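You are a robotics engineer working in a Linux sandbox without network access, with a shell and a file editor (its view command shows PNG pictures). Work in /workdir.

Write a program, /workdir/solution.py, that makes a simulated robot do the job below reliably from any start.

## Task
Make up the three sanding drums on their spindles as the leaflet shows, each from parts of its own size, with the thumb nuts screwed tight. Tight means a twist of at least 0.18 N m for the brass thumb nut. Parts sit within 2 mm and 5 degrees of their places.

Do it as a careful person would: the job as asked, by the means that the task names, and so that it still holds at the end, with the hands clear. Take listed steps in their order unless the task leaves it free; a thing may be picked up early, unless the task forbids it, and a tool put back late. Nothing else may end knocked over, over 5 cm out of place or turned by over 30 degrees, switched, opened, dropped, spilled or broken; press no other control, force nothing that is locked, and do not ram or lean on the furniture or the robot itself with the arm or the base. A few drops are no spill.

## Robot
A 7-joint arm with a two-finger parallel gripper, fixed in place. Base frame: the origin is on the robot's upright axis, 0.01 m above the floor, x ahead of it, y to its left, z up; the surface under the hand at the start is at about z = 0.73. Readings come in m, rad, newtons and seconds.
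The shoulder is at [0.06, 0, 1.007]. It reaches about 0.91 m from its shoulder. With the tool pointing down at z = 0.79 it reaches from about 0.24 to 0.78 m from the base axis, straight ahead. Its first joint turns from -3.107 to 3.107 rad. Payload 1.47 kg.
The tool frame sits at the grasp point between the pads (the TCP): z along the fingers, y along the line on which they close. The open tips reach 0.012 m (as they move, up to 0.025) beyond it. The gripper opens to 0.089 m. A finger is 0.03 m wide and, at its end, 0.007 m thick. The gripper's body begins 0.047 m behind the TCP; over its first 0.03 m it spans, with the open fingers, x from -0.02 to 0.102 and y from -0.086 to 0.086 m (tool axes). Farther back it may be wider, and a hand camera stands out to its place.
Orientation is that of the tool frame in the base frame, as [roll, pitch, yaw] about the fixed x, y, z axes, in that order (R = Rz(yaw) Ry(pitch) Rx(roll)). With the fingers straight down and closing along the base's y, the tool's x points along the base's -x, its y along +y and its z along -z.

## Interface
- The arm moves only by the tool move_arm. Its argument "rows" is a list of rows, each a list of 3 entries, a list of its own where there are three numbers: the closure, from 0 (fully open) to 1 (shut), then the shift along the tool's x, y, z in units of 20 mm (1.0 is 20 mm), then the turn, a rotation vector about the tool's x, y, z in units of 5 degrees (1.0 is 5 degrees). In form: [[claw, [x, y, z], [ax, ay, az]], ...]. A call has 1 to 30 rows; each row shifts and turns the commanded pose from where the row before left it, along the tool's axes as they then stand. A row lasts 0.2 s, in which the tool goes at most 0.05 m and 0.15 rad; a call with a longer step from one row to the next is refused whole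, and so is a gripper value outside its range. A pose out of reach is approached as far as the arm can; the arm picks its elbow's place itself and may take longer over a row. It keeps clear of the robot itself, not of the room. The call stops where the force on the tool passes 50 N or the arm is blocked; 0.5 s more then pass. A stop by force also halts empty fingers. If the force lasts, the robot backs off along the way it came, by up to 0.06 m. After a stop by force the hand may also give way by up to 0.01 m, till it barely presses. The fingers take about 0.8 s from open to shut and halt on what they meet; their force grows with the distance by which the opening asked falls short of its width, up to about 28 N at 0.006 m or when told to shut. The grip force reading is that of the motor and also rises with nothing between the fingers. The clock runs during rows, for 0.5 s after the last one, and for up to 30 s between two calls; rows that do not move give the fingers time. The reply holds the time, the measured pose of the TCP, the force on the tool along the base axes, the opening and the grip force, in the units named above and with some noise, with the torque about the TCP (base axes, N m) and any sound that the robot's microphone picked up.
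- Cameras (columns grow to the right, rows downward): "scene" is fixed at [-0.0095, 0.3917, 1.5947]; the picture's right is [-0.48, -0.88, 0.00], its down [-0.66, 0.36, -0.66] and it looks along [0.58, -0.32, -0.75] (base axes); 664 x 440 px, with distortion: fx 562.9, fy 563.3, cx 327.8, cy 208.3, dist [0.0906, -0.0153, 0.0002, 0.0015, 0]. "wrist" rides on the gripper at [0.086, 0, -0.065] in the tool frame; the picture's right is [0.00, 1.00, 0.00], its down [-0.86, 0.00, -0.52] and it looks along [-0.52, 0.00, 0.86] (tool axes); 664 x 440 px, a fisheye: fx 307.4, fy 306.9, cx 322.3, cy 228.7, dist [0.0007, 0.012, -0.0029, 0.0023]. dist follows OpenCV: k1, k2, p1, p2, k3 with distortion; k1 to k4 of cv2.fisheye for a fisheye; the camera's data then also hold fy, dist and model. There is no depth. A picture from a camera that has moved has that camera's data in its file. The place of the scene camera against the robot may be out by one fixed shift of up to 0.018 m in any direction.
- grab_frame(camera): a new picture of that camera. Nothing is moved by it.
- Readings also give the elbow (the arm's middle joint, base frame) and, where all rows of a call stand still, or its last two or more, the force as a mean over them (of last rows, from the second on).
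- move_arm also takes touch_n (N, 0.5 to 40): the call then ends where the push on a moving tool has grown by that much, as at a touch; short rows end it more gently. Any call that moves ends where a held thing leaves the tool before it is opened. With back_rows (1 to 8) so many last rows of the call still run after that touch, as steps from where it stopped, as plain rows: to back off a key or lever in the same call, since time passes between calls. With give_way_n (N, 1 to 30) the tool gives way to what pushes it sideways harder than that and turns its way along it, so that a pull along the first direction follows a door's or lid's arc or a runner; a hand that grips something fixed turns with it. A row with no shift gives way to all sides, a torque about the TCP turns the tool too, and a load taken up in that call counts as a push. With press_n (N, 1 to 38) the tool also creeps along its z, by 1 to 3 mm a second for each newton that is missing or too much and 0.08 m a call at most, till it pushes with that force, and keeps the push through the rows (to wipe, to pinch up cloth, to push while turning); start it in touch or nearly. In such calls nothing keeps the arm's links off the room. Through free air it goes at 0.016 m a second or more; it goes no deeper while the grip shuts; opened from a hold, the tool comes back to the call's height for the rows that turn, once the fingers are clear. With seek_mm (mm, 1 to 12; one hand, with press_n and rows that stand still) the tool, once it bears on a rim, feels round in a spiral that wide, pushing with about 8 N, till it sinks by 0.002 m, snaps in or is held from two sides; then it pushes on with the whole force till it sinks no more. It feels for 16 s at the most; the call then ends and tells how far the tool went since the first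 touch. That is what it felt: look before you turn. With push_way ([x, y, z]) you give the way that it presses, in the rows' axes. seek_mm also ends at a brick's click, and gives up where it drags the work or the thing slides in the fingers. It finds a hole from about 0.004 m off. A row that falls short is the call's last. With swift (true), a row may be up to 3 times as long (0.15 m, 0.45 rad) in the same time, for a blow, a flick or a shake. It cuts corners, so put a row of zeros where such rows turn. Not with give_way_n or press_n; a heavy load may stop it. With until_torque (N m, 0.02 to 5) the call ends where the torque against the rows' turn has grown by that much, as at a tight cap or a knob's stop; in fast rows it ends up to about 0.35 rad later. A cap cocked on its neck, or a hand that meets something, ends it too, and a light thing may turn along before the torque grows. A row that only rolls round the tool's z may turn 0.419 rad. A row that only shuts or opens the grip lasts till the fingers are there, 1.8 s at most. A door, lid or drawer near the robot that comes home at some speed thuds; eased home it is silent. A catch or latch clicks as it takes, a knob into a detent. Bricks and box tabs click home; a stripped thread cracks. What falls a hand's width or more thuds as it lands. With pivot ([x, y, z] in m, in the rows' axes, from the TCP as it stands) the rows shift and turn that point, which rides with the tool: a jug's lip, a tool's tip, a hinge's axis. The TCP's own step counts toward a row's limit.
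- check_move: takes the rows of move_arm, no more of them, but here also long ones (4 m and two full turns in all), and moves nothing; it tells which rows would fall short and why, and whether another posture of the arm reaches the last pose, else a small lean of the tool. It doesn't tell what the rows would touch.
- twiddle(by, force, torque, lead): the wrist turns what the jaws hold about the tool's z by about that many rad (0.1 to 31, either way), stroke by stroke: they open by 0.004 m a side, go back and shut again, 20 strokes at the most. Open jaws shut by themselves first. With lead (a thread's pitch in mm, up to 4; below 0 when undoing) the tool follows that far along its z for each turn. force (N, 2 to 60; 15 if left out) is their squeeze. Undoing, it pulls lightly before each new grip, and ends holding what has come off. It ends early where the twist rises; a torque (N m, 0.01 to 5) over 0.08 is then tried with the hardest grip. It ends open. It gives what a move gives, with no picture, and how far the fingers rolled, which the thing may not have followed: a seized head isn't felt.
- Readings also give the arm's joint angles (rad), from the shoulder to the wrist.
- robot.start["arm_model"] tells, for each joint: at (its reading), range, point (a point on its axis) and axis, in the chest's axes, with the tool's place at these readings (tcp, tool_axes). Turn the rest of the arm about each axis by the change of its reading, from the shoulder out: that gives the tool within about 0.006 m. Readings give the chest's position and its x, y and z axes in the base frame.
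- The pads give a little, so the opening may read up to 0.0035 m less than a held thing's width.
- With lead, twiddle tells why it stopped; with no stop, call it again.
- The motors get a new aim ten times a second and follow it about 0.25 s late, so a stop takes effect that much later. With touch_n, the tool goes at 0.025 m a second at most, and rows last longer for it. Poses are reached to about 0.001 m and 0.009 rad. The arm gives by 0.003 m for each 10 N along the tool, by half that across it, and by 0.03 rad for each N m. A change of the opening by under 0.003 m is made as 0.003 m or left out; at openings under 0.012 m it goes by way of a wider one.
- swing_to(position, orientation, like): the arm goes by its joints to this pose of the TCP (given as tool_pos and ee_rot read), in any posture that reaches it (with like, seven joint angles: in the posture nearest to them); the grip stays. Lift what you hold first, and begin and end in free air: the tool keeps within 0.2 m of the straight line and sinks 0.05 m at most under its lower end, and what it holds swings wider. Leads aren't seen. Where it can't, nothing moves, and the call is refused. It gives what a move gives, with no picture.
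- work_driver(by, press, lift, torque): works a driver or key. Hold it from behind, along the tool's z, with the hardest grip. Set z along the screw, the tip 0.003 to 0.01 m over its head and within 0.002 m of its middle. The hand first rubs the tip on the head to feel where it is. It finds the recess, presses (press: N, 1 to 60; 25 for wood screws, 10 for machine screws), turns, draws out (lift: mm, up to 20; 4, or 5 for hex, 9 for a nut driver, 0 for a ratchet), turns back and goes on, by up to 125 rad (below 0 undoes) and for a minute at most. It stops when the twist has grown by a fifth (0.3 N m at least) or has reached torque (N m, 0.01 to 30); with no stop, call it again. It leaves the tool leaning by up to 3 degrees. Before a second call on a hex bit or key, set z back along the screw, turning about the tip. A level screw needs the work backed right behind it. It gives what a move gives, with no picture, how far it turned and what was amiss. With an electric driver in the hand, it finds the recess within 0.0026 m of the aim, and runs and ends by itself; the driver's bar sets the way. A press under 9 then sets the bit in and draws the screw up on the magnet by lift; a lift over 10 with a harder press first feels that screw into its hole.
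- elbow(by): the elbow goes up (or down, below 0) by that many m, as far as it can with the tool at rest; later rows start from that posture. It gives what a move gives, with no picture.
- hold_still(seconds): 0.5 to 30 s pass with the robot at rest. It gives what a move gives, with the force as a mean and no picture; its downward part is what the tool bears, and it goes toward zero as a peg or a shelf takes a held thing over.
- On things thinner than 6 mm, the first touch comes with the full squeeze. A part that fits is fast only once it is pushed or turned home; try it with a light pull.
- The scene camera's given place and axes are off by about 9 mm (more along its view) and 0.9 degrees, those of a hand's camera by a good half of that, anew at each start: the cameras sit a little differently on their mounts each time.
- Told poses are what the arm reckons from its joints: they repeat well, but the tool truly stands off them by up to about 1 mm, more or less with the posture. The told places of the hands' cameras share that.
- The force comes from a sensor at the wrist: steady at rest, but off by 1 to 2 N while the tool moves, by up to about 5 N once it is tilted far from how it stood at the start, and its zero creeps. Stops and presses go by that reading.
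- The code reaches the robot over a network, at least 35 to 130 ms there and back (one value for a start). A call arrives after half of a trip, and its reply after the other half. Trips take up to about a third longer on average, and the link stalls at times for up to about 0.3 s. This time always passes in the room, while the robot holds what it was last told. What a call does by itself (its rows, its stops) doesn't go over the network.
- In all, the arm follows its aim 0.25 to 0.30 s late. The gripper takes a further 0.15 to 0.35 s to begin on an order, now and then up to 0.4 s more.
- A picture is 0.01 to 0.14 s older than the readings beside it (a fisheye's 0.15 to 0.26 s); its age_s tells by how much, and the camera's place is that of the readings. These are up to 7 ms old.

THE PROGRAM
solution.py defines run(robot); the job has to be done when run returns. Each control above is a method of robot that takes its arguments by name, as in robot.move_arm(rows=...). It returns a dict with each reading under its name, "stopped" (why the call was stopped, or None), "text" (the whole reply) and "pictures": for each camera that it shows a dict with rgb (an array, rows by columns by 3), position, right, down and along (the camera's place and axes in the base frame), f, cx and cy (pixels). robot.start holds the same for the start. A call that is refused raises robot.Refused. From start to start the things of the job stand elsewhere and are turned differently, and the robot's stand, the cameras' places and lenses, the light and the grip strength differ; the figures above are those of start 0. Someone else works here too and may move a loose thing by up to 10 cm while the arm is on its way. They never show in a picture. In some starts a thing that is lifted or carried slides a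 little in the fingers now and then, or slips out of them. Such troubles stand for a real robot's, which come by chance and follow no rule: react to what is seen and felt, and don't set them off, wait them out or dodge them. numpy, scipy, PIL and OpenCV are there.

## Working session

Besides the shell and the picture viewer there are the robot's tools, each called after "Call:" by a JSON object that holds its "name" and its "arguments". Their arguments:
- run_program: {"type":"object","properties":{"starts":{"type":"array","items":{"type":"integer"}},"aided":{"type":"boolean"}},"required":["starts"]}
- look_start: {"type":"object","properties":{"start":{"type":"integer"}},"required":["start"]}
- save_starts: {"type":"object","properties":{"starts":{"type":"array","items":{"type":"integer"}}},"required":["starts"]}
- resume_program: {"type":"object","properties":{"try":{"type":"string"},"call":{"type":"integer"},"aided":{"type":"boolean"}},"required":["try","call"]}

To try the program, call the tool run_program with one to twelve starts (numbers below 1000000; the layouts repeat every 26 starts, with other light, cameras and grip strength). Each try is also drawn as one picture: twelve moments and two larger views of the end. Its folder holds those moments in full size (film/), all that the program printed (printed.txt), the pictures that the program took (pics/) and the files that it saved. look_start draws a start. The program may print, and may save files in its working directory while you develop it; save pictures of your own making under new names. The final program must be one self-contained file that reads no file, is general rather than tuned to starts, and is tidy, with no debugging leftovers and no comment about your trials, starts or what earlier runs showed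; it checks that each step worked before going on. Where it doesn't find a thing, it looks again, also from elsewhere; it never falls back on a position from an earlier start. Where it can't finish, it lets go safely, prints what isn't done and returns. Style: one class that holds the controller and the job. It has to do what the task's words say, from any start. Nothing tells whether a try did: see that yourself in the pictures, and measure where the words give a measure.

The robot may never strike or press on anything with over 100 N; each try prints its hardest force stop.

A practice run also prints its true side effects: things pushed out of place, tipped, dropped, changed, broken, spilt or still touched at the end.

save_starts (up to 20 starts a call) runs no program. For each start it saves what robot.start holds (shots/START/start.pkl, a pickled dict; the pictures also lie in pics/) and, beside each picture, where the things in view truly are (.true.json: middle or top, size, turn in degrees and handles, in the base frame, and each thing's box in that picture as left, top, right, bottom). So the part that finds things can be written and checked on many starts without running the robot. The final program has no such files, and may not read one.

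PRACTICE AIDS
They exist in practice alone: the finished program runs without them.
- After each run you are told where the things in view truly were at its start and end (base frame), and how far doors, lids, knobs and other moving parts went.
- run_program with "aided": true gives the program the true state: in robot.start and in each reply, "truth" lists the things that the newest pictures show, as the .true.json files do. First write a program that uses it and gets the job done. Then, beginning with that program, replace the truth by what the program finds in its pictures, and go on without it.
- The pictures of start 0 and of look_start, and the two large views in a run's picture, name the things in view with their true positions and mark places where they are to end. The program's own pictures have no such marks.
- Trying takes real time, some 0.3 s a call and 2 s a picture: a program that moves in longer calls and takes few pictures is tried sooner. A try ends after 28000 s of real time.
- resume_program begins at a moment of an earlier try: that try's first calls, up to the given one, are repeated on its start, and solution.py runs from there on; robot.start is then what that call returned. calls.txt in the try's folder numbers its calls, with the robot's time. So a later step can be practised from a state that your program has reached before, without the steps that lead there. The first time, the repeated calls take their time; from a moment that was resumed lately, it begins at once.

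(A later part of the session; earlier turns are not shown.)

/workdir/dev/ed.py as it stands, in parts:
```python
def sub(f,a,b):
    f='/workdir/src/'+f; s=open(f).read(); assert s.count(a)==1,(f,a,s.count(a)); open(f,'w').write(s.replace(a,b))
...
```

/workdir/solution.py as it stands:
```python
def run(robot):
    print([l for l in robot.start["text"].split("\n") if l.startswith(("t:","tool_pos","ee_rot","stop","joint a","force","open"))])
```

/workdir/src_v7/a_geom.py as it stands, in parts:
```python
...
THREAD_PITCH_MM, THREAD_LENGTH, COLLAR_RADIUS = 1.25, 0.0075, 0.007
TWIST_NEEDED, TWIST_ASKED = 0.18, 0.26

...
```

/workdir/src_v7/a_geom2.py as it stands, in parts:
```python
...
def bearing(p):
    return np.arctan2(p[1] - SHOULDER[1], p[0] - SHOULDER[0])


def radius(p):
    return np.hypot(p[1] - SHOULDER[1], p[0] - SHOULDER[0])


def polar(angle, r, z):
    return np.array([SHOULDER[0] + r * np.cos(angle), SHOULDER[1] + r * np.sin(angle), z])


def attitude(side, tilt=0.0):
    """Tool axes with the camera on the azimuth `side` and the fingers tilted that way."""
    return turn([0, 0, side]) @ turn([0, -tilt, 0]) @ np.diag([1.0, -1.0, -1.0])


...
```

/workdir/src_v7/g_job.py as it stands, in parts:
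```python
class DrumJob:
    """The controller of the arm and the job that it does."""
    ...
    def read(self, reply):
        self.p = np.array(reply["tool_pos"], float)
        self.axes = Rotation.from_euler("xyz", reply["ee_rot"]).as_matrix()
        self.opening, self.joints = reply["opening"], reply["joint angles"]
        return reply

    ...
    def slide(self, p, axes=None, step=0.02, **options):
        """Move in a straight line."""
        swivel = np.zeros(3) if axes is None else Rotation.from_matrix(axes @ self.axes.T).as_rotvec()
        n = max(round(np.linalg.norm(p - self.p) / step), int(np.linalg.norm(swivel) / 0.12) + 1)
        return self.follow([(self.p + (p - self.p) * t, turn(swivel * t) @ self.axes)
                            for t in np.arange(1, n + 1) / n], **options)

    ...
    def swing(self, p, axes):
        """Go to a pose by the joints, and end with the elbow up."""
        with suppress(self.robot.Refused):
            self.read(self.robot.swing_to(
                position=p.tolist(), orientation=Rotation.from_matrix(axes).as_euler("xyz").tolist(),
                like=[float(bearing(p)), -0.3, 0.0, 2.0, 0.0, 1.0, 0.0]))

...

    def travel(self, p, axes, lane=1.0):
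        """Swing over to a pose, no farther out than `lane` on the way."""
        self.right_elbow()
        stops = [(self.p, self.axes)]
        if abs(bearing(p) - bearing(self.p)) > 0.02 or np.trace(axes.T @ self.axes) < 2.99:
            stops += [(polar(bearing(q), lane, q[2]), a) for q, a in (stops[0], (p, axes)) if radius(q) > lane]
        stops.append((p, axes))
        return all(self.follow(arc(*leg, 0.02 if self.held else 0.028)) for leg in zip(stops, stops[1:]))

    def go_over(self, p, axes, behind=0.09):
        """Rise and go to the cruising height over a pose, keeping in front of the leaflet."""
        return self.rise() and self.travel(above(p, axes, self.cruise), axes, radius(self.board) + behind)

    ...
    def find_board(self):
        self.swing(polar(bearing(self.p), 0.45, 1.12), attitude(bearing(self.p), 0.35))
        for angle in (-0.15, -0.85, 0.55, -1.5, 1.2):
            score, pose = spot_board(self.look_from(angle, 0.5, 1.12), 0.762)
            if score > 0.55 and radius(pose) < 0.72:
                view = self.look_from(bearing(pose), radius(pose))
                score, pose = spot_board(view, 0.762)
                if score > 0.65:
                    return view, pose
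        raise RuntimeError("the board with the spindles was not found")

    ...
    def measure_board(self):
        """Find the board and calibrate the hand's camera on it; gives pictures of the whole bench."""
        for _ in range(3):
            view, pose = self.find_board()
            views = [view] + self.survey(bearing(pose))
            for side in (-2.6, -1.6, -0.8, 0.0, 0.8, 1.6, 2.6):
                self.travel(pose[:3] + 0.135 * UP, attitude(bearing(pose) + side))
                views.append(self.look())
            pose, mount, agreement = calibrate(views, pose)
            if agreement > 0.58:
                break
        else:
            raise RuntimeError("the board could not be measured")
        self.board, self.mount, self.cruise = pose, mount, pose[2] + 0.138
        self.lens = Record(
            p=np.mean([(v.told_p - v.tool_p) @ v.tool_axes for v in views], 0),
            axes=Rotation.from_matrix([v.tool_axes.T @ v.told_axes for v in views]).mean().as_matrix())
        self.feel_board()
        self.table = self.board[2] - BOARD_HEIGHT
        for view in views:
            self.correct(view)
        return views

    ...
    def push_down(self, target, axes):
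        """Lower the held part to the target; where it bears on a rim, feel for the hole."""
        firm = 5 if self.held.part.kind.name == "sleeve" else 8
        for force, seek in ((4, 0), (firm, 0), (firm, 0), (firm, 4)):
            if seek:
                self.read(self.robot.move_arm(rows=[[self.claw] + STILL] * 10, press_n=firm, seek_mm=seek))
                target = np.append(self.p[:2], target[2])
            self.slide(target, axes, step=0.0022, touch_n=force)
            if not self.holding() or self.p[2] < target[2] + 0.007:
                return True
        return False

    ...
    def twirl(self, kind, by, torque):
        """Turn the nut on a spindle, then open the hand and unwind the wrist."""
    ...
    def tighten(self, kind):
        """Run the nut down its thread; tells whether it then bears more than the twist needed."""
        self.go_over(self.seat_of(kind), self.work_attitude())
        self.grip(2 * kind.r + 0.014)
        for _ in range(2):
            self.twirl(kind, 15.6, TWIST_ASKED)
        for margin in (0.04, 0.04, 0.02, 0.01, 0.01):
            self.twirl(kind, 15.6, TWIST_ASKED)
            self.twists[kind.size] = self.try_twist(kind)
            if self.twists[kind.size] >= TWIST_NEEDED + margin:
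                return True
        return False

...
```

```bash
cd /workdir && grep grab_frame runs/044_start5264/calls.txt | sed -n '108,117p;146,148p' | awk '{printf "%s ",$1}'; echo; grep swing runs/044_start5264/calls.txt; awk '{d=$2-t; t=$2; if($1>=765 && $1<=790) printf "%s %s %.1f | ", $1,substr($4,1,5),d}' runs/044_start5264/calls.txt; python3 - <<'EOF'
import pickle
s=pickle.load(open('/workdir/shots/0/start.pkl','rb'))
print(s['arm_model'])
EOF
```

```text
753 756 762 779 784 788 792 796 801 806 933 939 943 
1 3.5 s swing_to
935 1776.0 s swing_to
765 elbow 1.1 | 766 move_ 3.0 | 767 move_ 1.2 | 768 move_ 1.2 | 769 move_ 5.9 | 770 move_ 2.1 | 771 move_ 1.4 | 772 move_ 1.6 | 773 move_ 2.2 | 774 elbow 0.9 | 775 move_ 1.3 | 776 move_ 2.9 | 777 move_ 1.5 | 778 hold_ 1.1 | 779 grab_ 0.1 | 780 move_ 1.9 | 781 elbow 0.9 | 782 move_ 2.0 | 783 hold_ 1.1 | 784 grab_ 0.3 | 785 elbow 1.6 | 786 move_ 1.5 | 787 hold_ 1.1 | 788 grab_ 0.1 | 789 elbow 1.0 | 790 move_ 1.1 | {'at': [-0.7011, -0.23475, 0.14242, 2.06577, 0.03421, 1.30882, 2.57122], 'range': [[-3.05433, 3.05433], [-2.02458, 2.05949], [-3.05433, 3.05433], [-0.05236, 3.15905], [-3.05433, 3.05433], [-1.65806, 3.10669], [-3.05433, 3.05433]], 'point': [[0.06, 0.0, 0.0], [0.06, 0.0, 0.0], [0.0079, 0.044, 0.285], [0.0513, 0.0171, 0.2971], [0.3479, -0.1705, 0.2831], [0.3479, -0.1705, 0.2831], [0.4118, -0.2116, 0.186]], 'axis': [[0.0, 0.0, 1.0], [0.645, 0.7641, 0.0], [-0.1778, 0.1501, 0.9726], [0.5331, 0.8454, -0.033], [0.8124, -0.5224, -0.2593], [0.5408, 0.8411, 0.0], [-0.0003, 0.0001, -1.0]], 'slides': [False, False, False, False, False, False, False], 'tcp': [0.4117, -0.2115, 0.0362], 'tool_axes': [[-1.0, 0.001, 0.0003], [0.001, 1.0, 0.0001], [-0.0003, 0.0001, -1.0]]}
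```

```bash
cd /workdir && cat src/*.py > solution.py && cat >> solution.py <<'EOF'

class Tap:
    def __init__(s,r): s.r=r; s.start=r.start; s.Refused=r.Refused
    def __getattr__(s,name):
        def g(**k):
            try: o=getattr(s.r,name)(**k)
            except s.Refused as e: print(name,'REFUSED',str(e)[:150]); raise
            print(name[:5],o['tool_pos'],o['joint angles'],(o['stopped'] or '')[:70]); return o
        return g
def run(robot):
    j=DrumJob(Tap(robot)); print(j.p,j.joints)
    j.board=np.array([0.548,-0.287,0.752,-1.76]); j.cruise=0.89
    p=np.array([0.469,-0.534,0.76]); print(j.go_over(p,attitude(bearing(p))))
    j.swing(polar(bearing(j.p), radius(j.p) - 0.06, j.p[2] + 0.04), j.axes)
    print(j.go_over(p,attitude(bearing(p))))
EOF
```

```text
(no output)
```

Call:
{"name": "resume_program", "arguments": {"try": "044_start5264", "call": 771}}

```text
start 5264: the program ran to its end; ended at 1571 s after 8 calls; force stops 0; side effects: none; picture: runs/052_start5264/film.png
truly, at the start (base frame, m): small flange middle [0.359, -0.143, 0.734], turned -124.0 degrees; small rubber drum middle [0.701, -0.016, 0.753], turned 43.0 degrees; small sanding sleeve middle [0.492, -0.634, 0.752], turned 147.0 degrees; small washer middle [0.642, -0.331, 0.745], turned -98.0 degrees; medium flange middle [0.397, -0.217, 0.734], turned 139.0 degrees; medium rubber drum middle [0.593, -0.08, 0.753], turned 165.0 degrees; medium sanding sleeve middle [0.461, -0.315, 0.752], turned -16.0 degrees; medium washer middle [0.632, -0.375, 0.745], turned -101.0 degrees; large flange middle [0.463, 0.089, 0.734], turned 171.0 degrees; large rubber drum middle [0.83, -0.08, 0.753], turned 26.0 degrees; large sanding sleeve middle [0.373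, -0.604, 0.752], turned 22.0 degrees; large washer middle [0.658, -0.243, 0.745], turned -101.0 degrees; brass thumb nut middle [0.482, -0.509, 0.737], turned 136.0 degrees; brass thumb nut middle [0.594, -0.733, 0.737], turned -25.0 degrees; brass thumb nut middle [0.593, -0.457, 0.737], turned 86.0 degrees; steel spacer middle [0.559, 0.164, 0.737], turned -101.0 degrees
truly, at the end (base frame, m): small flange middle [0.565, -0.194, 0.756], turned -73.0 degrees; small rubber drum middle [0.566, -0.194, 0.784], turned 79.0 degrees; small sanding sleeve middle [0.566, -0.194, 0.783], turned -116.0 degrees; small washer middle [0.566, -0.194, 0.808], turned 30.0 degrees; medium flange middle [0.548, -0.282, 0.756], turned -156.0 degrees; medium rubber drum middle [0.549, -0.282, 0.784], turned -150.0 degrees; medium sanding sleeve middle [0.549, -0.282, 0.783], turned 29.0 degrees; medium washer middle [0.548, -0.282, 0.808], turned 54.0 degrees; large flange middle [0.53, -0.375, 0.756], turned -164.0 degrees; large rubber drum middle [0.531, -0.375, 0.784], turned 97.0 degrees; large sanding sleeve middle [0.531, -0.376, 0.783], turned 29.0 degrees; large washer middle [0.531, -0.375, 0.808], turned 34.0 degrees; brass thumb nut middle [0.566, -0.194, 0.817], turned -152.0 degrees; brass thumb nut middle [0.469, -0.534, 0.737], turned -14.0 degrees; brass thumb nut middle [0.549, -0.282, 0.817], turned 142.0 degrees; sanding drum leaflet middle [0.803, -0.356, 0.863], turned -103.0 degrees
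[ 0.4614 -0.5238  0.7601] [1.906, -0.887, -2.691, 2.005, 0.344, -0.623, -0.567]
move_ [0.461, -0.5237, 0.7722] [1.908, -0.852, -2.69, 2.019, 0.37, -0.611, -0.569] 
move_ [0.4622, -0.5235, 0.8903] [1.979, -0.506, -2.745, 2.082, 0.597, -0.367, -0.642] 
elbow [0.4622, -0.5234, 0.8899] [1.979, -0.508, -2.745, 2.082, 0.597, -0.367, -0.642] 
move_ [0.46, -0.5206, 0.8899] [1.967, -0.501, -2.733, 2.098, 0.592, -0.374, -0.639] 
move_ [0.4589, -0.5194, 0.8905] [2.018, -1.292, -1.794, 0.525, 1.789, -1.346, -2.831] 
False
swing [0.4223, -0.472, 0.93] [-0.908, 0.223, -0.009, 2.009, 0.0, 0.534, -0.009] 
move_ [0.459, -0.5206, 0.8903] [-0.908, 0.721, -0.014, 1.232, 0.01, 1.189, -0.005] 
move_ [0.4679, -0.5343, 0.8902] [-0.911, 0.799, -0.014, 1.1, 0.012, 1.241, -0.007] 
True
```

```bash
cd /workdir && python3 - <<'EOF'
exec(open('dev/ed.py').read())
sub('g_job.py','''        self.opening, self.joints = reply["opening"], reply["joint angles"]
''','''        self.opening, self.joints, self.stopped = reply["opening"], reply["joint angles"], reply.get("stopped")
''')
sub('g_job.py','''    def travel(self, p, axes, lane=1.0):
        """Swing over to a pose, no farther out than `lane` on the way."""
''','''    def right_arm(self):
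        """Draw the hand back into free air, and there bring the whole arm into its usual posture."""
        p = polar(bearing(self.p), 0.45, 1.12)
        self.slide(p)
        self.swing(p, attitude(bearing(p), 0.35))

    def circle_to(self, p, axes, lane):
        """Go round the shoulder to a pose, no farther out than `lane` on the way."""
''')
sub('g_job.py','''    def go_over(self''','''    def travel(self, p, axes, lane=1.0):
        """Go to a pose; if the arm falls short though nothing stopped it, right it and try once more."""
        if self.circle_to(p, axes, lane) or self.stopped:
            return not self.stopped
        self.right_arm()
        return self.circle_to(p, axes, lane)

    def go_over(self''')
sub('g_job.py','''        self.swing(polar(bearing(self.p), 0.45, 1.12), attitude(bearing(self.p), 0.35))
''','''        self.right_arm()
''')
sub('g_job.py','press_n=firm, seek_mm=seek','press_n=4, seek_mm=seek')
sub('g_job.py','''        for _ in range(2):
            self.twirl(kind, 15.6, TWIST_ASKED)
''','''        for _ in range(3):
            self.twirl(kind, 15.6, TWIST_SNUG)
''')
sub('a_geom.py','TWIST_NEEDED, TWIST_ASKED = 0.18, 0.26','TWIST_SNUG, TWIST_NEEDED, TWIST_ASKED = 0.08, 0.18, 0.26')
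EOF
cat src/*.py > solution.py && cat >> solution.py <<'EOF'

class Tap:
    def __init__(s,r): s.r=r; s.start=r.start; s.Refused=r.Refused
    def __getattr__(s,name):
        def g(**k):
            try: o=getattr(s.r,name)(**k)
            except s.Refused as e: print(name,'REFUSED',str(e)[:150]); raise
            print(name[:5],o['tool_pos'],o['joint angles'],(o['stopped'] or '')[:70]); return o
        return g
def run(robot):
    j=DrumJob(Tap(robot)); print(j.p,j.joints)
    j.board=np.array([0.548,-0.287,0.752,-1.76]); j.cruise=0.89
    p=np.array([0.469,-0.534,0.76]); print(j.go_over(p,attitude(bearing(p))))
EOF
```

```text
(no output)
```

Call:
{"name": "resume_program", "arguments": {"try": "044_start5264", "call": 771}}

```text
start 5264: the program ran to its end; ended at 1576 s after 9 calls; force stops 0; side effects: none; picture: runs/053_start5264/film.png
truly, at the start (base frame, m): small flange middle [0.359, -0.143, 0.734], turned -124.0 degrees; small rubber drum middle [0.701, -0.016, 0.753], turned 43.0 degrees; small sanding sleeve middle [0.492, -0.634, 0.752], turned 147.0 degrees; small washer middle [0.642, -0.331, 0.745], turned -98.0 degrees; medium flange middle [0.397, -0.217, 0.734], turned 139.0 degrees; medium rubber drum middle [0.593, -0.08, 0.753], turned 165.0 degrees; medium sanding sleeve middle [0.461, -0.315, 0.752], turned -16.0 degrees; medium washer middle [0.632, -0.375, 0.745], turned -101.0 degrees; large flange middle [0.463, 0.089, 0.734], turned 171.0 degrees; large rubber drum middle [0.83, -0.08, 0.753], turned 26.0 degrees; large sanding sleeve middle [0.373, -0.604, 0.752], turned 22.0 degrees; large washer middle [0.658, -0.243, 0.745], turned -101.0 degrees; brass thumb nut middle [0.482, -0.509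, 0.737], turned 136.0 degrees; brass thumb nut middle [0.594, -0.733, 0.737], turned -25.0 degrees; brass thumb nut middle [0.593, -0.457, 0.737], turned 86.0 degrees; steel spacer middle [0.559, 0.164, 0.737], turned -101.0 degrees
truly, at the end (base frame, m): small flange middle [0.565, -0.194, 0.756], turned -73.0 degrees; small rubber drum middle [0.566, -0.194, 0.784], turned 79.0 degrees; small sanding sleeve middle [0.566, -0.194, 0.783], turned -116.0 degrees; small washer middle [0.566, -0.194, 0.808], turned 30.0 degrees; medium flange middle [0.548, -0.282, 0.756], turned -156.0 degrees; medium rubber drum middle [0.549, -0.282, 0.784], turned -150.0 degrees; medium sanding sleeve middle [0.549, -0.282, 0.783], turned 29.0 degrees; medium washer middle [0.548, -0.282, 0.808], turned 54.0 degrees; large flange middle [0.53, -0.375, 0.756], turned -164.0 degrees; large rubber drum middle [0.531, -0.375, 0.784], turned 97.0 degrees; large sanding sleeve middle [0.531, -0.376, 0.783], turned 29.0 degrees; large washer middle [0.531, -0.375, 0.808], turned 34.0 degrees; brass thumb nut middle [0.566, -0.194, 0.817], turned -152.0 degrees; brass thumb nut middle [0.469, -0.534, 0.737], turned -14.0 degrees; brass thumb nut middle [0.549, -0.282, 0.817], turned 142.0 degrees; sanding drum leaflet middle [0.803, -0.356, 0.863], turned -103.0 degrees
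[ 0.4614 -0.5238  0.7601] [1.906, -0.887, -2.691, 2.005, 0.344, -0.623, -0.567]
move_ [0.461, -0.5237, 0.7722] [1.908, -0.852, -2.69, 2.019, 0.37, -0.611, -0.569] 
move_ [0.4622, -0.5235, 0.8903] [1.979, -0.506, -2.745, 2.082, 0.597, -0.367, -0.642] 
elbow [0.4622, -0.5234, 0.8899] [1.979, -0.508, -2.745, 2.082, 0.597, -0.367, -0.642] 
move_ [0.4599, -0.5204, 0.8899] [1.965, -0.499, -2.731, 2.098, 0.59, -0.374, -0.637] 
move_ [0.4584, -0.5197, 0.8906] [2.009, -1.311, -1.707, 0.536, 1.702, -1.37, -2.819] 
move_ [0.335, -0.357, 1.119] [1.222, -0.705, -1.316, 1.504, 2.199, -1.501, -2.442] 
swing [0.3336, -0.3572, 1.1195] [-0.913, -0.365, -0.003, 2.084, -0.003, 1.077, 0.003] 
move_ [0.4595, -0.5211, 0.8912] [-0.895, 0.721, -0.031, 1.23, 0.023, 1.187, -0.012] 
move_ [0.4693, -0.5337, 0.8898] [-0.899, 0.803, -0.031, 1.094, 0.024, 1.244, -0.012] 
True
```

```bash
cd /workdir && cat src/*.py > solution.py && awk 'length>120' solution.py; python3 -c "import solution" && cp solution.py solution_v8.py && rm -rf src_v8 && cp -r src src_v8 && diff solution_v7.py solution.py | grep -c '^>'
```

```text
21
```

Call:
{"name": "run_program", "arguments": {"starts": [148,149,150,151,152,153,154,155,156,157,158,159]}}

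```text
start 148: the program ran to its end; ended at 1874 s after 814 calls; force stops 0; side effects: none; picture: runs/054_start148/film.png
truly, at the start (base frame, m): small flange middle [0.429, 0.273, 0.739], turned -71.0 degrees; small rubber drum middle [0.759, 0.4, 0.758], turned 109.0 degrees; small sanding sleeve middle [0.769, -0.285, 0.757], turned 92.0 degrees; small washer middle [0.697, 0.079, 0.75], turned -86.0 degrees; medium flange middle [0.394, 0.205, 0.739], turned -60.0 degrees; medium rubber drum middle [0.354, 0.316, 0.758], turned 37.0 degrees; medium sanding sleeve middle [0.673, -0.124, 0.757], turned -174.0 degrees; medium washer middle [0.701, 0.014, 0.75], turned -86.0 degrees; large flange middle [0.473, 0.073, 0.739], turned 90.0 degrees; large rubber drum middle [0.651, 0.358, 0.758], turned 106.0 degrees; large sanding sleeve middle [0.351, -0.206, 0.757], turned -38.0 degrees; large washer middle [0.692, 0.149, 0.75], turned -86.0 degrees; brass thumb nut middle [0.52, -0.09, 0.742], turned 138.0 degrees; brass thumb nut middle [0.696, -0.182, 0.742], turned -38.0 degrees; brass thumb nut middle [0.625, -0.289, 0.742], turned -20.0 degrees
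truly, at the end (base frame, m): small flange middle [0.59, 0.172, 0.761], turned -35.0 degrees; small rubber drum middle [0.59, 0.172, 0.789], turned 145.0 degrees; small sanding sleeve middle [0.59, 0.172, 0.788], turned 162.0 degrees; small washer middle [0.59, 0.172, 0.813], turned -133.0 degrees; medium flange middle [0.596, 0.082, 0.761], turned -46.0 degrees; medium rubber drum middle [0.596, 0.082, 0.789], turned 39.0 degrees; medium sanding sleeve middle [0.596, 0.082, 0.788], turned 129.0 degrees; medium washer middle [0.596, 0.083, 0.813], turned -110.0 degrees; large flange middle [0.603, -0.013, 0.761], turned 106.0 degrees; large rubber drum middle [0.603, -0.013, 0.789], turned 125.0 degrees; large sanding sleeve middle [0.604, -0.013, 0.788], turned 47.0 degrees; large washer middle [0.602, -0.012, 0.813], turned -131.0 degrees; brass thumb nut middle [0.59, 0.172, 0.822], turned -47.0 degrees; brass thumb nut middle [0.603, -0.013, 0.822], turned 11.0 degrees; brass thumb nut middle [0.596, 0.082, 0.822], turned 25.0 degrees
The medium sleeve has slipped from the fingers.
Looking again for the medium sleeve.
All three drums are made up. Twist borne by their nuts: small 0.26 N m, medium 0.29 N m, large 0.30 N m.

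start 149: the program ran to its end; ended at 1733 s after 755 calls; force stops 0; side effects: none; picture: runs/054_start149/film.png
truly, at the start (base frame, m): small flange middle [0.497, 0.386, 0.739], turned 23.0 degrees; small rubber drum middle [0.488, 0.259, 0.757], turned -62.0 degrees; small sanding sleeve middle [0.629, -0.143, 0.757], turned -62.0 degrees; small washer middle [0.718, 0.177, 0.75], turned -84.0 degrees; medium flange middle [0.521, 0.147, 0.739], turned -180.0 degrees; medium rubber drum middle [0.651, 0.369, 0.757], turned 97.0 degrees; medium sanding sleeve middle [0.715, -0.019, 0.757], turned -3.0 degrees; medium washer middle [0.723, 0.126, 0.75], turned -89.0 degrees; large flange middle [0.346, 0.345, 0.739], turned 125.0 degrees; large rubber drum middle [0.652, 0.435, 0.757], turned -2.0 degrees; large sanding sleeve middle [0.574, -0.079, 0.757], turned -73.0 degrees; large washer middle [0.71, 0.247, 0.75], turned -84.0 degrees; brass thumb nut middle [0.53, 0.029, 0.742], turned -61.0 degrees; brass thumb nut middle [0.781, -0.142, 0.742], turned 109.0 degrees; brass thumb nut middle [0.497, 0.089, 0.742], turned 81.0 degrees; steel spacer middle [0.493, 0.605, 0.741], turned -84.0 degrees
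truly, at the end (base frame, m): small flange middle [0.608, 0.266, 0.761], turned 26.0 degrees; small rubber drum middle [0.608, 0.265, 0.788], turned -50.0 degrees; small sanding sleeve middle [0.607, 0.266, 0.788], turned 3.0 degrees; small washer middle [0.607, 0.266, 0.813], turned -132.0 degrees; medium flange middle [0.617, 0.176, 0.761], turned -116.0 degrees; medium rubber drum middle [0.618, 0.176, 0.788], turned 82.0 degrees; medium sanding sleeve middle [0.618, 0.176, 0.788], turned 52.0 degrees; medium washer middle [0.617, 0.176, 0.813], turned -131.0 degrees; large flange middle [0.628, 0.082, 0.761], turned 122.0 degrees; large rubber drum middle [0.628, 0.082, 0.788], turned 13.0 degrees; large sanding sleeve middle [0.628, 0.081, 0.788], turned -8.0 degrees; large washer middle [0.628, 0.082, 0.813], turned -129.0 degrees; brass thumb nut middle [0.617, 0.176, 0.822], turned -13.0 degrees; brass thumb nut middle [0.628, 0.081, 0.822], turned 133.0 degrees; brass thumb nut middle [0.607, 0.265, 0.822], turned 63.0 degrees
Looking again for the large flange.
All three drums are made up. Twist borne by their nuts: small 0.34 N m, medium 0.34 N m, large 0.26 N m.

start 150: the program ran to its end; ended at 1767 s after 808 calls; force stops 0; side effects: none; picture: runs/054_start150/film.png
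truly, at the start (base frame, m): small flange middle [0.725, -0.17, 0.742], turned 36.0 degrees; small rubber drum middle [0.813, -0.402, 0.761], turned -111.0 degrees; small sanding sleeve middle [0.416, -0.642, 0.76], turned 39.0 degrees; small washer middle [0.503, -0.525, 0.753], turned -144.0 degrees; medium flange middle [0.654, -0.146, 0.742], turned -74.0 degrees; medium rubber drum middle [0.57, -0.28, 0.761], turned -2.0 degrees; medium sanding sleeve middle [0.284, -0.339, 0.76], turned 126.0 degrees; medium washer middle [0.464, -0.556, 0.753], turned -146.0 degrees; large flange middle [0.651, -0.424, 0.742], turned 169.0 degrees; large rubber drum middle [0.688, -0.234, 0.761], turned -52.0 degrees; large sanding sleeve middle [0.261, -0.762, 0.76], turned 58.0 degrees; large washer middle [0.559, -0.484, 0.753], turned -144.0 degrees; brass thumb nut middle [0.157, -0.443, 0.745], turned 26.0 degrees; brass thumb nut middle [0.474, -0.612, 0.745], turned 10.0 degrees; brass thumb nut middle [0.336, -0.65, 0.745], turned 176.0 degrees
truly, at the end (base frame, m): small flange middle [0.525, -0.386, 0.764], turned -1.0 degrees; small rubber drum middle [0.525, -0.386, 0.792], turned -93.0 degrees; small sanding sleeve middle [0.525, -0.386, 0.791], turned 89.0 degrees; small washer middle [0.525, -0.386, 0.816], turned 170.0 degrees; medium flange middle [0.452, -0.439, 0.764], turned -61.0 degrees; medium rubber drum middle [0.452, -0.438, 0.792], turned -29.0 degrees; medium sanding sleeve middle [0.452, -0.438, 0.791], turned 170.0 degrees; medium washer middle [0.452, -0.439, 0.816], turned -8.0 degrees; large flange middle [0.375, -0.495, 0.764], turned -103.0 degrees; large rubber drum middle [0.375, -0.495, 0.792], turned -37.0 degrees; large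 sanding sleeve middle [0.375, -0.495, 0.791], turned 152.0 degrees; large washer middle [0.375, -0.495, 0.816], turned 171.0 degrees; brass thumb nut middle [0.452, -0.439, 0.825], turned 78.0 degrees; brass thumb nut middle [0.525, -0.386, 0.825], turned 80.0 degrees; brass thumb nut middle [0.375, -0.495, 0.825], turned -139.0 degrees
Looking again for the large sleeve.
All three drums are made up. Twist borne by their nuts: small 0.26 N m, medium 0.31 N m, large 0.28 N m.

start 151: the program ran to its end; ended at 2030 s after 905 calls; force stops 0; side effects: none; picture: runs/054_start151/film.png
truly, at the start (base frame, m): small flange middle [0.515, 0.053, 0.74], turned -54.0 degrees; small rubber drum middle [0.843, 0.146, 0.758], turned 53.0 degrees; small sanding sleeve middle [0.697, -0.359, 0.758], turned 9.0 degrees; small washer middle [0.725, -0.069, 0.751], turned -103.0 degrees; medium flange middle [0.765, 0.189, 0.74], turned -134.0 degrees; medium rubber drum middle [0.509, 0.21, 0.758], turned -133.0 degrees; medium sanding sleeve middle [0.619, -0.351, 0.758], turned 21.0 degrees; medium washer middle [0.715, -0.115, 0.751], turned -104.0 degrees; large flange middle [0.6, 0.178, 0.74], turned 176.0 degrees; large rubber drum middle [0.682, 0.256, 0.758], turned 152.0 degrees; large sanding sleeve middle [0.48, -0.045, 0.758], turned -138.0 degrees; large washer middle [0.741, -0.001, 0.751], turned -103.0 degrees; brass thumb nut middle [0.664, -0.276, 0.743], turned 24.0 degrees; brass thumb nut middle [0.57, -0.241, 0.743], turned 0.0 degrees; brass thumb nut middle [0.804, -0.017, 0.743], turned -78.0 degrees
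truly, at the end (base frame, m): small flange middle [0.651, 0.052, 0.762], turned -43.0 degrees; small rubber drum middle [0.65, 0.051, 0.789], turned 65.0 degrees; small sanding sleeve middle [0.651, 0.051, 0.789], turned 66.0 degrees; small washer middle [0.651, 0.051, 0.813], turned -152.0 degrees; medium flange middle [0.63, -0.036, 0.762], turned -79.0 degrees; medium rubber drum middle [0.63, -0.036, 0.789], turned -131.0 degrees; medium sanding sleeve middle [0.631, -0.036, 0.789], turned 87.0 degrees; medium washer middle [0.631, -0.036, 0.813], turned -143.0 degrees; large flange middle [0.608, -0.128, 0.762], turned 171.0 degrees; large rubber drum middle [0.608, -0.128, 0.789], turned 154.0 degrees; large sanding sleeve middle [0.608, -0.128, 0.789], turned -97.0 degrees; large washer middle [0.608, -0.129, 0.813], turned -149.0 degrees; brass thumb nut middle [0.608, -0.129, 0.822], turned 37.0 degrees; brass thumb nut middle [0.63, -0.037, 0.822], turned 67.0 degrees; brass thumb nut middle [0.651, 0.051, 0.822], turned -150.0 degrees
The small nut has slipped from the fingers.
Looking again for the small nut.
The small nut has slipped from the fingers.
Looking again for the small nut.
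The small nut has slipped from the fingers.
Looking again for the small nut.
The medium nut has slipped from the fingers.
Looking again for the medium nut.
All three drums are made up. Twist borne by their nuts: small 0.33 N m, medium 0.32 N m, large 0.28 N m.

start 152: the program ran to its end; ended at 1867 s after 812 calls; force stops 0; side effects: none; picture: runs/054_start152/film.png
truly, at the start (base frame, m): small flange middle [0.464, 0.52, 0.743], turned -99.0 degrees; small rubber drum middle [0.74, 0.445, 0.762], turned 127.0 degrees; small sanding sleeve middle [0.579, -0.043, 0.761], turned 43.0 degrees; small washer middle [0.734, 0.194, 0.754], turned -82.0 degrees; medium flange middle [0.69, 0.555, 0.743], turned 131.0 degrees; medium rubber drum middle [0.614, 0.468, 0.762], turned -156.0 degrees; medium sanding sleeve middle [0.492, -0.01, 0.761], turned -15.0 degrees; medium washer middle [0.743, 0.126, 0.754], turned -83.0 degrees; large flange middle [0.331, 0.359, 0.743], turned 4.0 degrees; large rubber drum middle [0.48, 0.223, 0.762], turned -131.0 degrees; large sanding sleeve middle [0.492, 0.13, 0.761], turned -177.0 degrees; large washer middle [0.724, 0.264, 0.754], turned -82.0 degrees; brass thumb nut middle [0.725, -0.211, 0.746], turned -81.0 degrees; brass thumb nut middle [0.502, -0.095, 0.746], turned -16.0 degrees; brass thumb nut middle [0.613, -0.106, 0.746], turned 22.0 degrees
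truly, at the end (base frame, m): small flange middle [0.621, 0.279, 0.765], turned -91.0 degrees; small rubber drum middle [0.621, 0.279, 0.793], turned 152.0 degrees; small sanding sleeve middle [0.621, 0.279, 0.792], turned 97.0 degrees; small washer middle [0.621, 0.279, 0.817], turned -130.0 degrees; medium flange middle [0.634, 0.19, 0.765], turned 164.0 degrees; medium rubber drum middle [0.634, 0.19, 0.793], turned -138.0 degrees; medium sanding sleeve middle [0.635, 0.19, 0.792], turned 42.0 degrees; medium washer middle [0.634, 0.19, 0.817], turned -109.0 degrees; large flange middle [0.647, 0.096, 0.765], turned 12.0 degrees; large rubber drum middle [0.647, 0.096, 0.793], turned -126.0 degrees; large sanding sleeve middle [0.647, 0.096, 0.792], turned -140.0 degrees; large washer middle [0.647, 0.096, 0.817], turned -138.0 degrees; brass thumb nut middle [0.62, 0.279, 0.826], turned -21.0 degrees; brass thumb nut middle [0.647, 0.096, 0.826], turned 20.0 degrees; brass thumb nut middle [0.633, 0.19, 0.826], turned 63.0 degrees
The medium flange has slipped from the fingers.
Looking again for the medium flange.
The small drum did not go on; it is set down and taken anew.
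All three drums are made up. Twist borne by their nuts: small 0.29 N m, medium 0.31 N m, large 0.28 N m.

start 153: the program ran to its end; ended at 1832 s after 765 calls; force stops 0; side effects: none; picture: runs/054_start153/film.png
truly, at the start (base frame, m): small flange middle [0.75, 0.363, 0.737], turned -81.0 degrees; small rubber drum middle [0.463, 0.441, 0.755], turned 11.0 degrees; small sanding sleeve middle [0.705, -0.333, 0.755], turned -135.0 degrees; small washer middle [0.737, 0.082, 0.748], turned -82.0 degrees; medium flange middle [0.473, 0.233, 0.737], turned -88.0 degrees; medium rubber drum middle [0.648, 0.291, 0.755], turned 172.0 degrees; medium sanding sleeve middle [0.554, -0.365, 0.755], turned 173.0 degrees; medium washer middle [0.746, 0.02, 0.748], turned -82.0 degrees; large flange middle [0.641, 0.382, 0.737], turned 111.0 degrees; large rubber drum middle [0.468, 0.091, 0.755], turned 146.0 degrees; large sanding sleeve middle [0.51, -0.201, 0.755], turned -63.0 degrees; large washer middle [0.728, 0.154, 0.748], turned -82.0 degrees; brass thumb nut middle [0.728, -0.186, 0.74], turned 168.0 degrees; brass thumb nut middle [0.763, -0.068, 0.74], turned -31.0 degrees; brass thumb nut middle [0.55, 0.018, 0.74], turned -110.0 degrees; steel spacer middle [0.503, 0.506, 0.739], turned -82.0 degrees
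truly, at the end (base frame, m): small flange middle [0.625, 0.17, 0.759], turned -57.0 degrees; small rubber drum middle [0.625, 0.17, 0.786], turned 14.0 degrees; small sanding sleeve middle [0.626, 0.17, 0.786], turned -46.0 degrees; small washer middle [0.625, 0.17, 0.811], turned 47.0 degrees; medium flange middle [0.637, 0.08, 0.759], turned -61.0 degrees; medium rubber drum middle [0.638, 0.081, 0.786], turned -163.0 degrees; medium sanding sleeve middle [0.637, 0.081, 0.786], turned -102.0 degrees; medium washer middle [0.637, 0.081, 0.811], turned -107.0 degrees; large flange middle [0.65, -0.013, 0.759], turned 118.0 degrees; large rubber drum middle [0.65, -0.013, 0.786], turned -169.0 degrees; large sanding sleeve middle [0.651, -0.013, 0.786], turned 13.0 degrees; large washer middle [0.651, -0.014, 0.811], turned -129.0 degrees; brass thumb nut middle [0.637, 0.081, 0.82], turned -174.0 degrees; brass thumb nut middle [0.65, -0.013, 0.82], turned 5.0 degrees; brass thumb nut middle [0.625, 0.17, 0.82], turned 81.0 degrees
Looking again for the small flange.
All three drums are made up. Twist borne by their nuts: small 0.26 N m, medium 0.26 N m, large 0.27 N m.

start 154: the program ran to its end; ended at 1777 s after 773 calls; force stops 0; side effects: none; picture: runs/054_start154/film.png
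truly, at the start (base frame, m): small flange middle [0.515, 0.239, 0.746], turned 155.0 degrees; small rubber drum middle [0.657, 0.146, 0.764], turned -132.0 degrees; small sanding sleeve middle [0.543, -0.329, 0.764], turned -56.0 degrees; small washer middle [0.742, -0.102, 0.757], turned -98.0 degrees; medium flange middle [0.588, 0.117, 0.746], turned -13.0 degrees; medium rubber drum middle [0.52, 0.181, 0.764], turned 89.0 degrees; medium sanding sleeve middle [0.673, -0.342, 0.764], turned -128.0 degrees; medium washer middle [0.731, -0.178, 0.757], turned -99.0 degrees; large flange middle [0.814, 0.192, 0.746], turned -62.0 degrees; large rubber drum middle [0.476, 0.062, 0.764], turned 30.0 degrees; large sanding sleeve middle [0.713, -0.498, 0.764], turned 107.0 degrees; large washer middle [0.751, -0.033, 0.757], turned -98.0 degrees; brass thumb nut middle [0.516, -0.143, 0.749], turned -144.0 degrees; brass thumb nut middle [0.522, -0.433, 0.749], turned 113.0 degrees; brass thumb nut middle [0.513, -0.215, 0.749], turned -135.0 degrees
truly, at the end (base frame, m): small flange middle [0.656, 0.011, 0.768], turned 108.0 degrees; small rubber drum middle [0.656, 0.01, 0.795], turned -109.0 degrees; small sanding sleeve middle [0.655, 0.011, 0.795], turned 19.0 degrees; small washer middle [0.655, 0.01, 0.82], turned 34.0 degrees; medium flange middle [0.644, -0.079, 0.768], turned 51.0 degrees; medium rubber drum middle [0.644, -0.079, 0.795], turned 103.0 degrees; medium sanding sleeve middle [0.644, -0.079, 0.795], turned -63.0 degrees; medium washer middle [0.644, -0.079, 0.82], turned -124.0 degrees; large flange middle [0.632, -0.173, 0.768], turned -39.0 degrees; large rubber drum middle [0.631, -0.173, 0.795], turned 54.0 degrees; large sanding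 sleeve middle [0.632, -0.174, 0.795], turned -174.0 degrees; large washer middle [0.631, -0.174, 0.82], turned -143.0 degrees; brass thumb nut middle [0.656, 0.01, 0.829], turned -61.0 degrees; brass thumb nut middle [0.631, -0.173, 0.829], turned 155.0 degrees; brass thumb nut middle [0.644, -0.079, 0.829], turned -109.0 degrees
Looking again for the large flange.
All three drums are made up. Twist borne by their nuts: small 0.25 N m, medium 0.30 N m, large 0.30 N m.

start 155: the program ran to its end; ended at 1734 s after 756 calls; force stops 0; side effects: none; picture: runs/054_start155/film.png
truly, at the start (base frame, m): small flange middle [0.714, 0.331, 0.75], turned 163.0 degrees; small rubber drum middle [0.744, 0.241, 0.769], turned -19.0 degrees; small sanding sleeve middle [0.745, -0.184, 0.768], turned 74.0 degrees; small washer middle [0.698, -0.034, 0.761], turned -88.0 degrees; medium flange middle [0.693, 0.178, 0.75], turned -120.0 degrees; medium rubber drum middle [0.581, 0.302, 0.769], turned -156.0 degrees; medium sanding sleeve middle [0.632, -0.228, 0.768], turned -10.0 degrees; medium washer middle [0.7, -0.09, 0.761], turned -86.0 degrees; large flange middle [0.387, 0.096, 0.75], turned 149.0 degrees; large rubber drum middle [0.481, 0.223, 0.769], turned 175.0 degrees; large sanding sleeve middle [0.455, -0.411, 0.768], turned 15.0 degrees; large washer middle [0.695, 0.036, 0.761], turned -88.0 degrees; brass thumb nut middle [0.473, -0.186, 0.753], turned -75.0 degrees; brass thumb nut middle [0.533, -0.277, 0.753], turned 179.0 degrees; brass thumb nut middle [0.739, -0.288, 0.753], turned -111.0 degrees
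truly, at the end (base frame, m): small flange middle [0.594, 0.063, 0.772], turned -170.0 degrees; small rubber drum middle [0.594, 0.063, 0.8], turned 5.0 degrees; small sanding sleeve middle [0.595, 0.063, 0.799], turned -74.0 degrees; small washer middle [0.595, 0.063, 0.824], turned 45.0 degrees; medium flange middle [0.597, -0.027, 0.772], turned -98.0 degrees; medium rubber drum middle [0.598, -0.027, 0.8], turned -142.0 degrees; medium sanding sleeve middle [0.598, -0.027, 0.799], turned 95.0 degrees; medium washer middle [0.598, -0.027, 0.824], turned 56.0 degrees; large flange middle [0.601, -0.122, 0.772], turned -172.0 degrees; large rubber drum middle [0.601, -0.122, 0.8], turned -168.0 degrees; large sanding sleeve middle [0.601, -0.123, 0.799], turned 109.0 degrees; large washer middle [0.601, -0.122, 0.824], turned -133.0 degrees; brass thumb nut middle [0.594, 0.063, 0.833], turned -11.0 degrees; brass thumb nut middle [0.597, -0.027, 0.833], turned -119.0 degrees; brass thumb nut middle [0.601, -0.122, 0.833], turned -47.0 degrees
All three drums are made up. Twist borne by their nuts: small 0.26 N m, medium 0.27 N m, large 0.34 N m.

start 156: the program ran to its end; ended at 1669 s after 716 calls; force stops 0; side effects: none; picture: runs/054_start156/film.png
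truly, at the start (base frame, m): small flange middle [0.445, 0.053, 0.74], turned 80.0 degrees; small rubber drum middle [0.445, -0.002, 0.759], turned 58.0 degrees; small sanding sleeve middle [0.671, -0.255, 0.758], turned -175.0 degrees; small washer middle [0.716, 0.02, 0.751], turned -81.0 degrees; medium flange middle [0.632, 0.252, 0.74], turned -137.0 degrees; medium rubber drum middle [0.759, 0.389, 0.759], turned -112.0 degrees; medium sanding sleeve middle [0.65, -0.353, 0.758], turned 12.0 degrees; medium washer middle [0.727, -0.052, 0.751], turned -78.0 degrees; large flange middle [0.508, 0.211, 0.74], turned 65.0 degrees; large rubber drum middle [0.489, 0.343, 0.759], turned -56.0 degrees; large sanding sleeve middle [0.489, -0.317, 0.758], turned 1.0 degrees; large washer middle [0.705, 0.09, 0.751], turned -81.0 degrees; brass thumb nut middle [0.662, -0.198, 0.743], turned -167.0 degrees; brass thumb nut middle [0.431, -0.259, 0.743], turned -136.0 degrees; brass thumb nut middle [0.522, -0.134, 0.743], turned -25.0 degrees; steel spacer middle [0.474, 0.439, 0.743], turned -81.0 degrees
truly, at the end (base frame, m): small flange middle [0.602, 0.105, 0.762], turned 63.0 degrees; small rubber drum middle [0.602, 0.105, 0.79], turned 109.0 degrees; small sanding sleeve middle [0.602, 0.105, 0.789], turned -70.0 degrees; small washer middle [0.602, 0.104, 0.814], turned 53.0 degrees; medium flange middle [0.615, 0.015, 0.762], turned -112.0 degrees; medium rubber drum middle [0.615, 0.015, 0.79], turned -83.0 degrees; medium sanding sleeve middle [0.616, 0.015, 0.789], turned 97.0 degrees; medium washer middle [0.615, 0.016, 0.814], turned -102.0 degrees; large flange middle [0.63, -0.079, 0.762], turned 91.0 degrees; large rubber drum middle [0.63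, -0.079, 0.79], turned -40.0 degrees; large sanding sleeve middle [0.63, -0.08, 0.789], turned 95.0 degrees; large washer middle [0.63, -0.078, 0.814], turned 53.0 degrees; brass thumb nut middle [0.601, 0.104, 0.823], turned -104.0 degrees; brass thumb nut middle [0.63, -0.079, 0.823], turned -72.0 degrees; brass thumb nut middle [0.615, 0.015, 0.823], turned 23.0 degrees
All three drums are made up. Twist borne by their nuts: small 0.31 N m, medium 0.28 N m, large 0.30 N m.

start 157: the program ran to its end; ended at 1894 s after 806 calls; force stops 0; side effects: none; picture: runs/054_start157/film.png
truly, at the start (base frame, m): small flange middle [0.767, -0.143, 0.737], turned -118.0 degrees; small rubber drum middle [0.82, -0.093, 0.756], turned -89.0 degrees; small sanding sleeve middle [0.325, -0.425, 0.755], turned -154.0 degrees; small washer middle [0.649, -0.338, 0.748], turned -122.0 degrees; medium flange middle [0.478, -0.039, 0.737], turned 139.0 degrees; medium rubber drum middle [0.746, -0.217, 0.756], turned 145.0 degrees; medium sanding sleeve middle [0.488, -0.593, 0.755], turned 49.0 degrees; medium washer middle [0.618, -0.386, 0.748], turned -127.0 degrees; large flange middle [0.388, -0.249, 0.737], turned 62.0 degrees; large rubber drum middle [0.76, 0.01, 0.756], turned -92.0 degrees; large sanding sleeve middle [0.389, -0.553, 0.755], turned 126.0 degrees; large washer middle [0.686, -0.278, 0.748], turned -122.0 degrees; brass thumb nut middle [0.47, -0.504, 0.74], turned -143.0 degrees; brass thumb nut middle [0.656, -0.12, 0.74], turned -180.0 degrees; brass thumb nut middle [0.415, -0.688, 0.74], turned 54.0 degrees
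truly, at the end (base frame, m): small flange middle [0.618, -0.2, 0.759], turned -174.0 degrees; small rubber drum middle [0.617, -0.2, 0.787], turned -69.0 degrees; small sanding sleeve middle [0.618, -0.2, 0.786], turned -80.0 degrees; small washer middle [0.617, -0.201, 0.811], turned -169.0 degrees; medium flange middle [0.57, -0.276, 0.759], turned 156.0 degrees; medium rubber drum middle [0.57, -0.276, 0.787], turned 135.0 degrees; medium sanding sleeve middle [0.571, -0.277, 0.786], turned 114.0 degrees; medium washer middle [0.57, -0.276, 0.811], turned -170.0 degrees; large flange middle [0.519, -0.358, 0.759], turned 122.0 degrees; large rubber drum middle [0.52, -0.357, 0.787], turned -78.0 degrees; large sanding sleeve middle [0.52, -0.358, 0.786], turned -157.0 degrees; large washer middle [0.52, -0.357, 0.811], turned -169.0 degrees; brass thumb nut middle [0.57, -0.276, 0.82], turned -92.0 degrees; brass thumb nut middle [0.617, -0.2, 0.82], turned 124.0 degrees; brass thumb nut middle [0.519, -0.357, 0.82], turned 87.0 degrees
All three drums are made up. Twist borne by their nuts: small 0.29 N m, medium 0.27 N m, large 0.32 N m.

start 158: the program ran to its end; ended at 1677 s after 725 calls; force stops 0; side effects: none; picture: runs/054_start158/film.png
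truly, at the start (base frame, m): small flange middle [0.662, 0.079, 0.751], turned -74.0 degrees; small rubber drum middle [0.664, -0.04, 0.769], turned 110.0 degrees; small sanding sleeve middle [0.504, -0.388, 0.769], turned 135.0 degrees; small washer middle [0.668, -0.209, 0.762], turned -92.0 degrees; medium flange middle [0.374, -0.05, 0.751], turned 72.0 degrees; medium rubber drum middle [0.56, 0.183, 0.769], turned 10.0 degrees; medium sanding sleeve middle [0.403, -0.338, 0.769], turned 110.0 degrees; medium washer middle [0.661, -0.278, 0.762], turned -95.0 degrees; large flange middle [0.444, -0.188, 0.751], turned 92.0 degrees; large rubber drum middle [0.55, 0.018, 0.769], turned -4.0 degrees; large sanding sleeve middle [0.544, -0.482, 0.769], turned -150.0 degrees; large washer middle [0.674, -0.144, 0.762], turned -95.0 degrees; brass thumb nut middle [0.714, -0.289, 0.754], turned -30.0 degrees; brass thumb nut middle [0.646, -0.396, 0.754], turned -45.0 degrees; brass thumb nut middle [0.736, -0.093, 0.754], turned -168.0 degrees
truly, at the end (base frame, m): small flange middle [0.577, -0.105, 0.773], turned -35.0 degrees; small rubber drum middle [0.578, -0.104, 0.8], turned 154.0 degrees; small sanding sleeve middle [0.577, -0.104, 0.8], turned -120.0 degrees; medium flange middle [0.569, -0.195, 0.773], turned 103.0 degrees; medium rubber drum middle [0.569, -0.194, 0.8], turned 25.0 degrees; medium sanding sleeve middle [0.568, -0.194, 0.8], turned -165.0 degrees; medium washer middle [0.569, -0.194, 0.825], turned -120.0 degrees; large flange middle [0.56, -0.288, 0.773], turned 155.0 degrees; large rubber drum middle [0.56, -0.288, 0.8], turned 30.0 degrees; large sanding sleeve middle [0.56, -0.288, 0.8], turned -62.0 degrees; large washer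 middle [0.561, -0.289, 0.825], turned 38.0 degrees; brass thumb nut middle [0.569, -0.194, 0.834], turned 69.0 degrees; brass thumb nut middle [0.56, -0.289, 0.834], turned 14.0 degrees; brass thumb nut middle [0.577, -0.105, 0.834], turned 76.0 degrees
Looking again for the medium flange.
All three drums are made up. Twist borne by their nuts: small 0.28 N m, medium 0.30 N m, large 0.31 N m.

start 159: the program ran to its end; ended at 1747 s after 789 calls; force stops 0; side effects: none; picture: runs/054_start159/film.png
truly, at the start (base frame, m): small flange middle [0.54, -0.071, 0.742], turned -52.0 degrees; small rubber drum middle [0.557, 0.091, 0.761], turned 76.0 degrees; small sanding sleeve middle [0.697, -0.513, 0.76], turned 41.0 degrees; small washer middle [0.744, -0.103, 0.753], turned -94.0 degrees; medium flange middle [0.417, 0.102, 0.742], turned 95.0 degrees; medium rubber drum middle [0.746, 0.062, 0.761], turned -115.0 degrees; medium sanding sleeve middle [0.675, -0.345, 0.76], turned -160.0 degrees; medium washer middle [0.743, -0.149, 0.753], turned -93.0 degrees; large flange middle [0.739, 0.147, 0.742], turned -79.0 degrees; large rubber drum middle [0.529, 0.241, 0.761], turned 41.0 degrees; large sanding sleeve middle [0.467, -0.176, 0.76], turned -133.0 degrees; large washer middle [0.751, -0.029, 0.753], turned -93.0 degrees; brass thumb nut middle [0.749, -0.384, 0.745], turned -49.0 degrees; brass thumb nut middle [0.627, -0.457, 0.745], turned -62.0 degrees; brass thumb nut middle [0.498, -0.343, 0.745], turned 46.0 degrees
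truly, at the end (base frame, m): small flange middle [0.65, 0.003, 0.764], turned -32.0 degrees; small rubber drum middle [0.65, 0.003, 0.792], turned 109.0 degrees; small sanding sleeve middle [0.65, 0.003, 0.791], turned 124.0 degrees; small washer middle [0.65, 0.004, 0.816], turned 40.0 degrees; medium flange middle [0.645, -0.087, 0.764], turned 118.0 degrees; medium rubber drum middle [0.645, -0.087, 0.792], turned -130.0 degrees; medium sanding sleeve middle [0.645, -0.087, 0.791], turned -83.0 degrees; medium washer middle [0.644, -0.086, 0.816], turned 40.0 degrees; large flange middle [0.639, -0.181, 0.764], turned -84.0 degrees; large rubber drum middle [0.639, -0.181, 0.792], turned 56.0 degrees; large sanding sleeve middle [0.639, -0.181, 0.791], turned -64.0 degrees; large washer middle [0.639, -0.181, 0.816], turned 22.0 degrees; brass thumb nut middle [0.638, -0.181, 0.825], turned -30.0 degrees; brass thumb nut middle [0.644, -0.087, 0.825], turned 3.0 degrees; brass thumb nut middle [0.65, 0.003, 0.825], turned 110.0 degrees
The large washer has slipped from the fingers.
Looking again for the large washer.
The large nut has slipped from the fingers.
Looking again for the large nut.
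All three drums are made up. Twist borne by their nuts: small 0.26 N m, medium 0.32 N m, large 0.29 N m.
```

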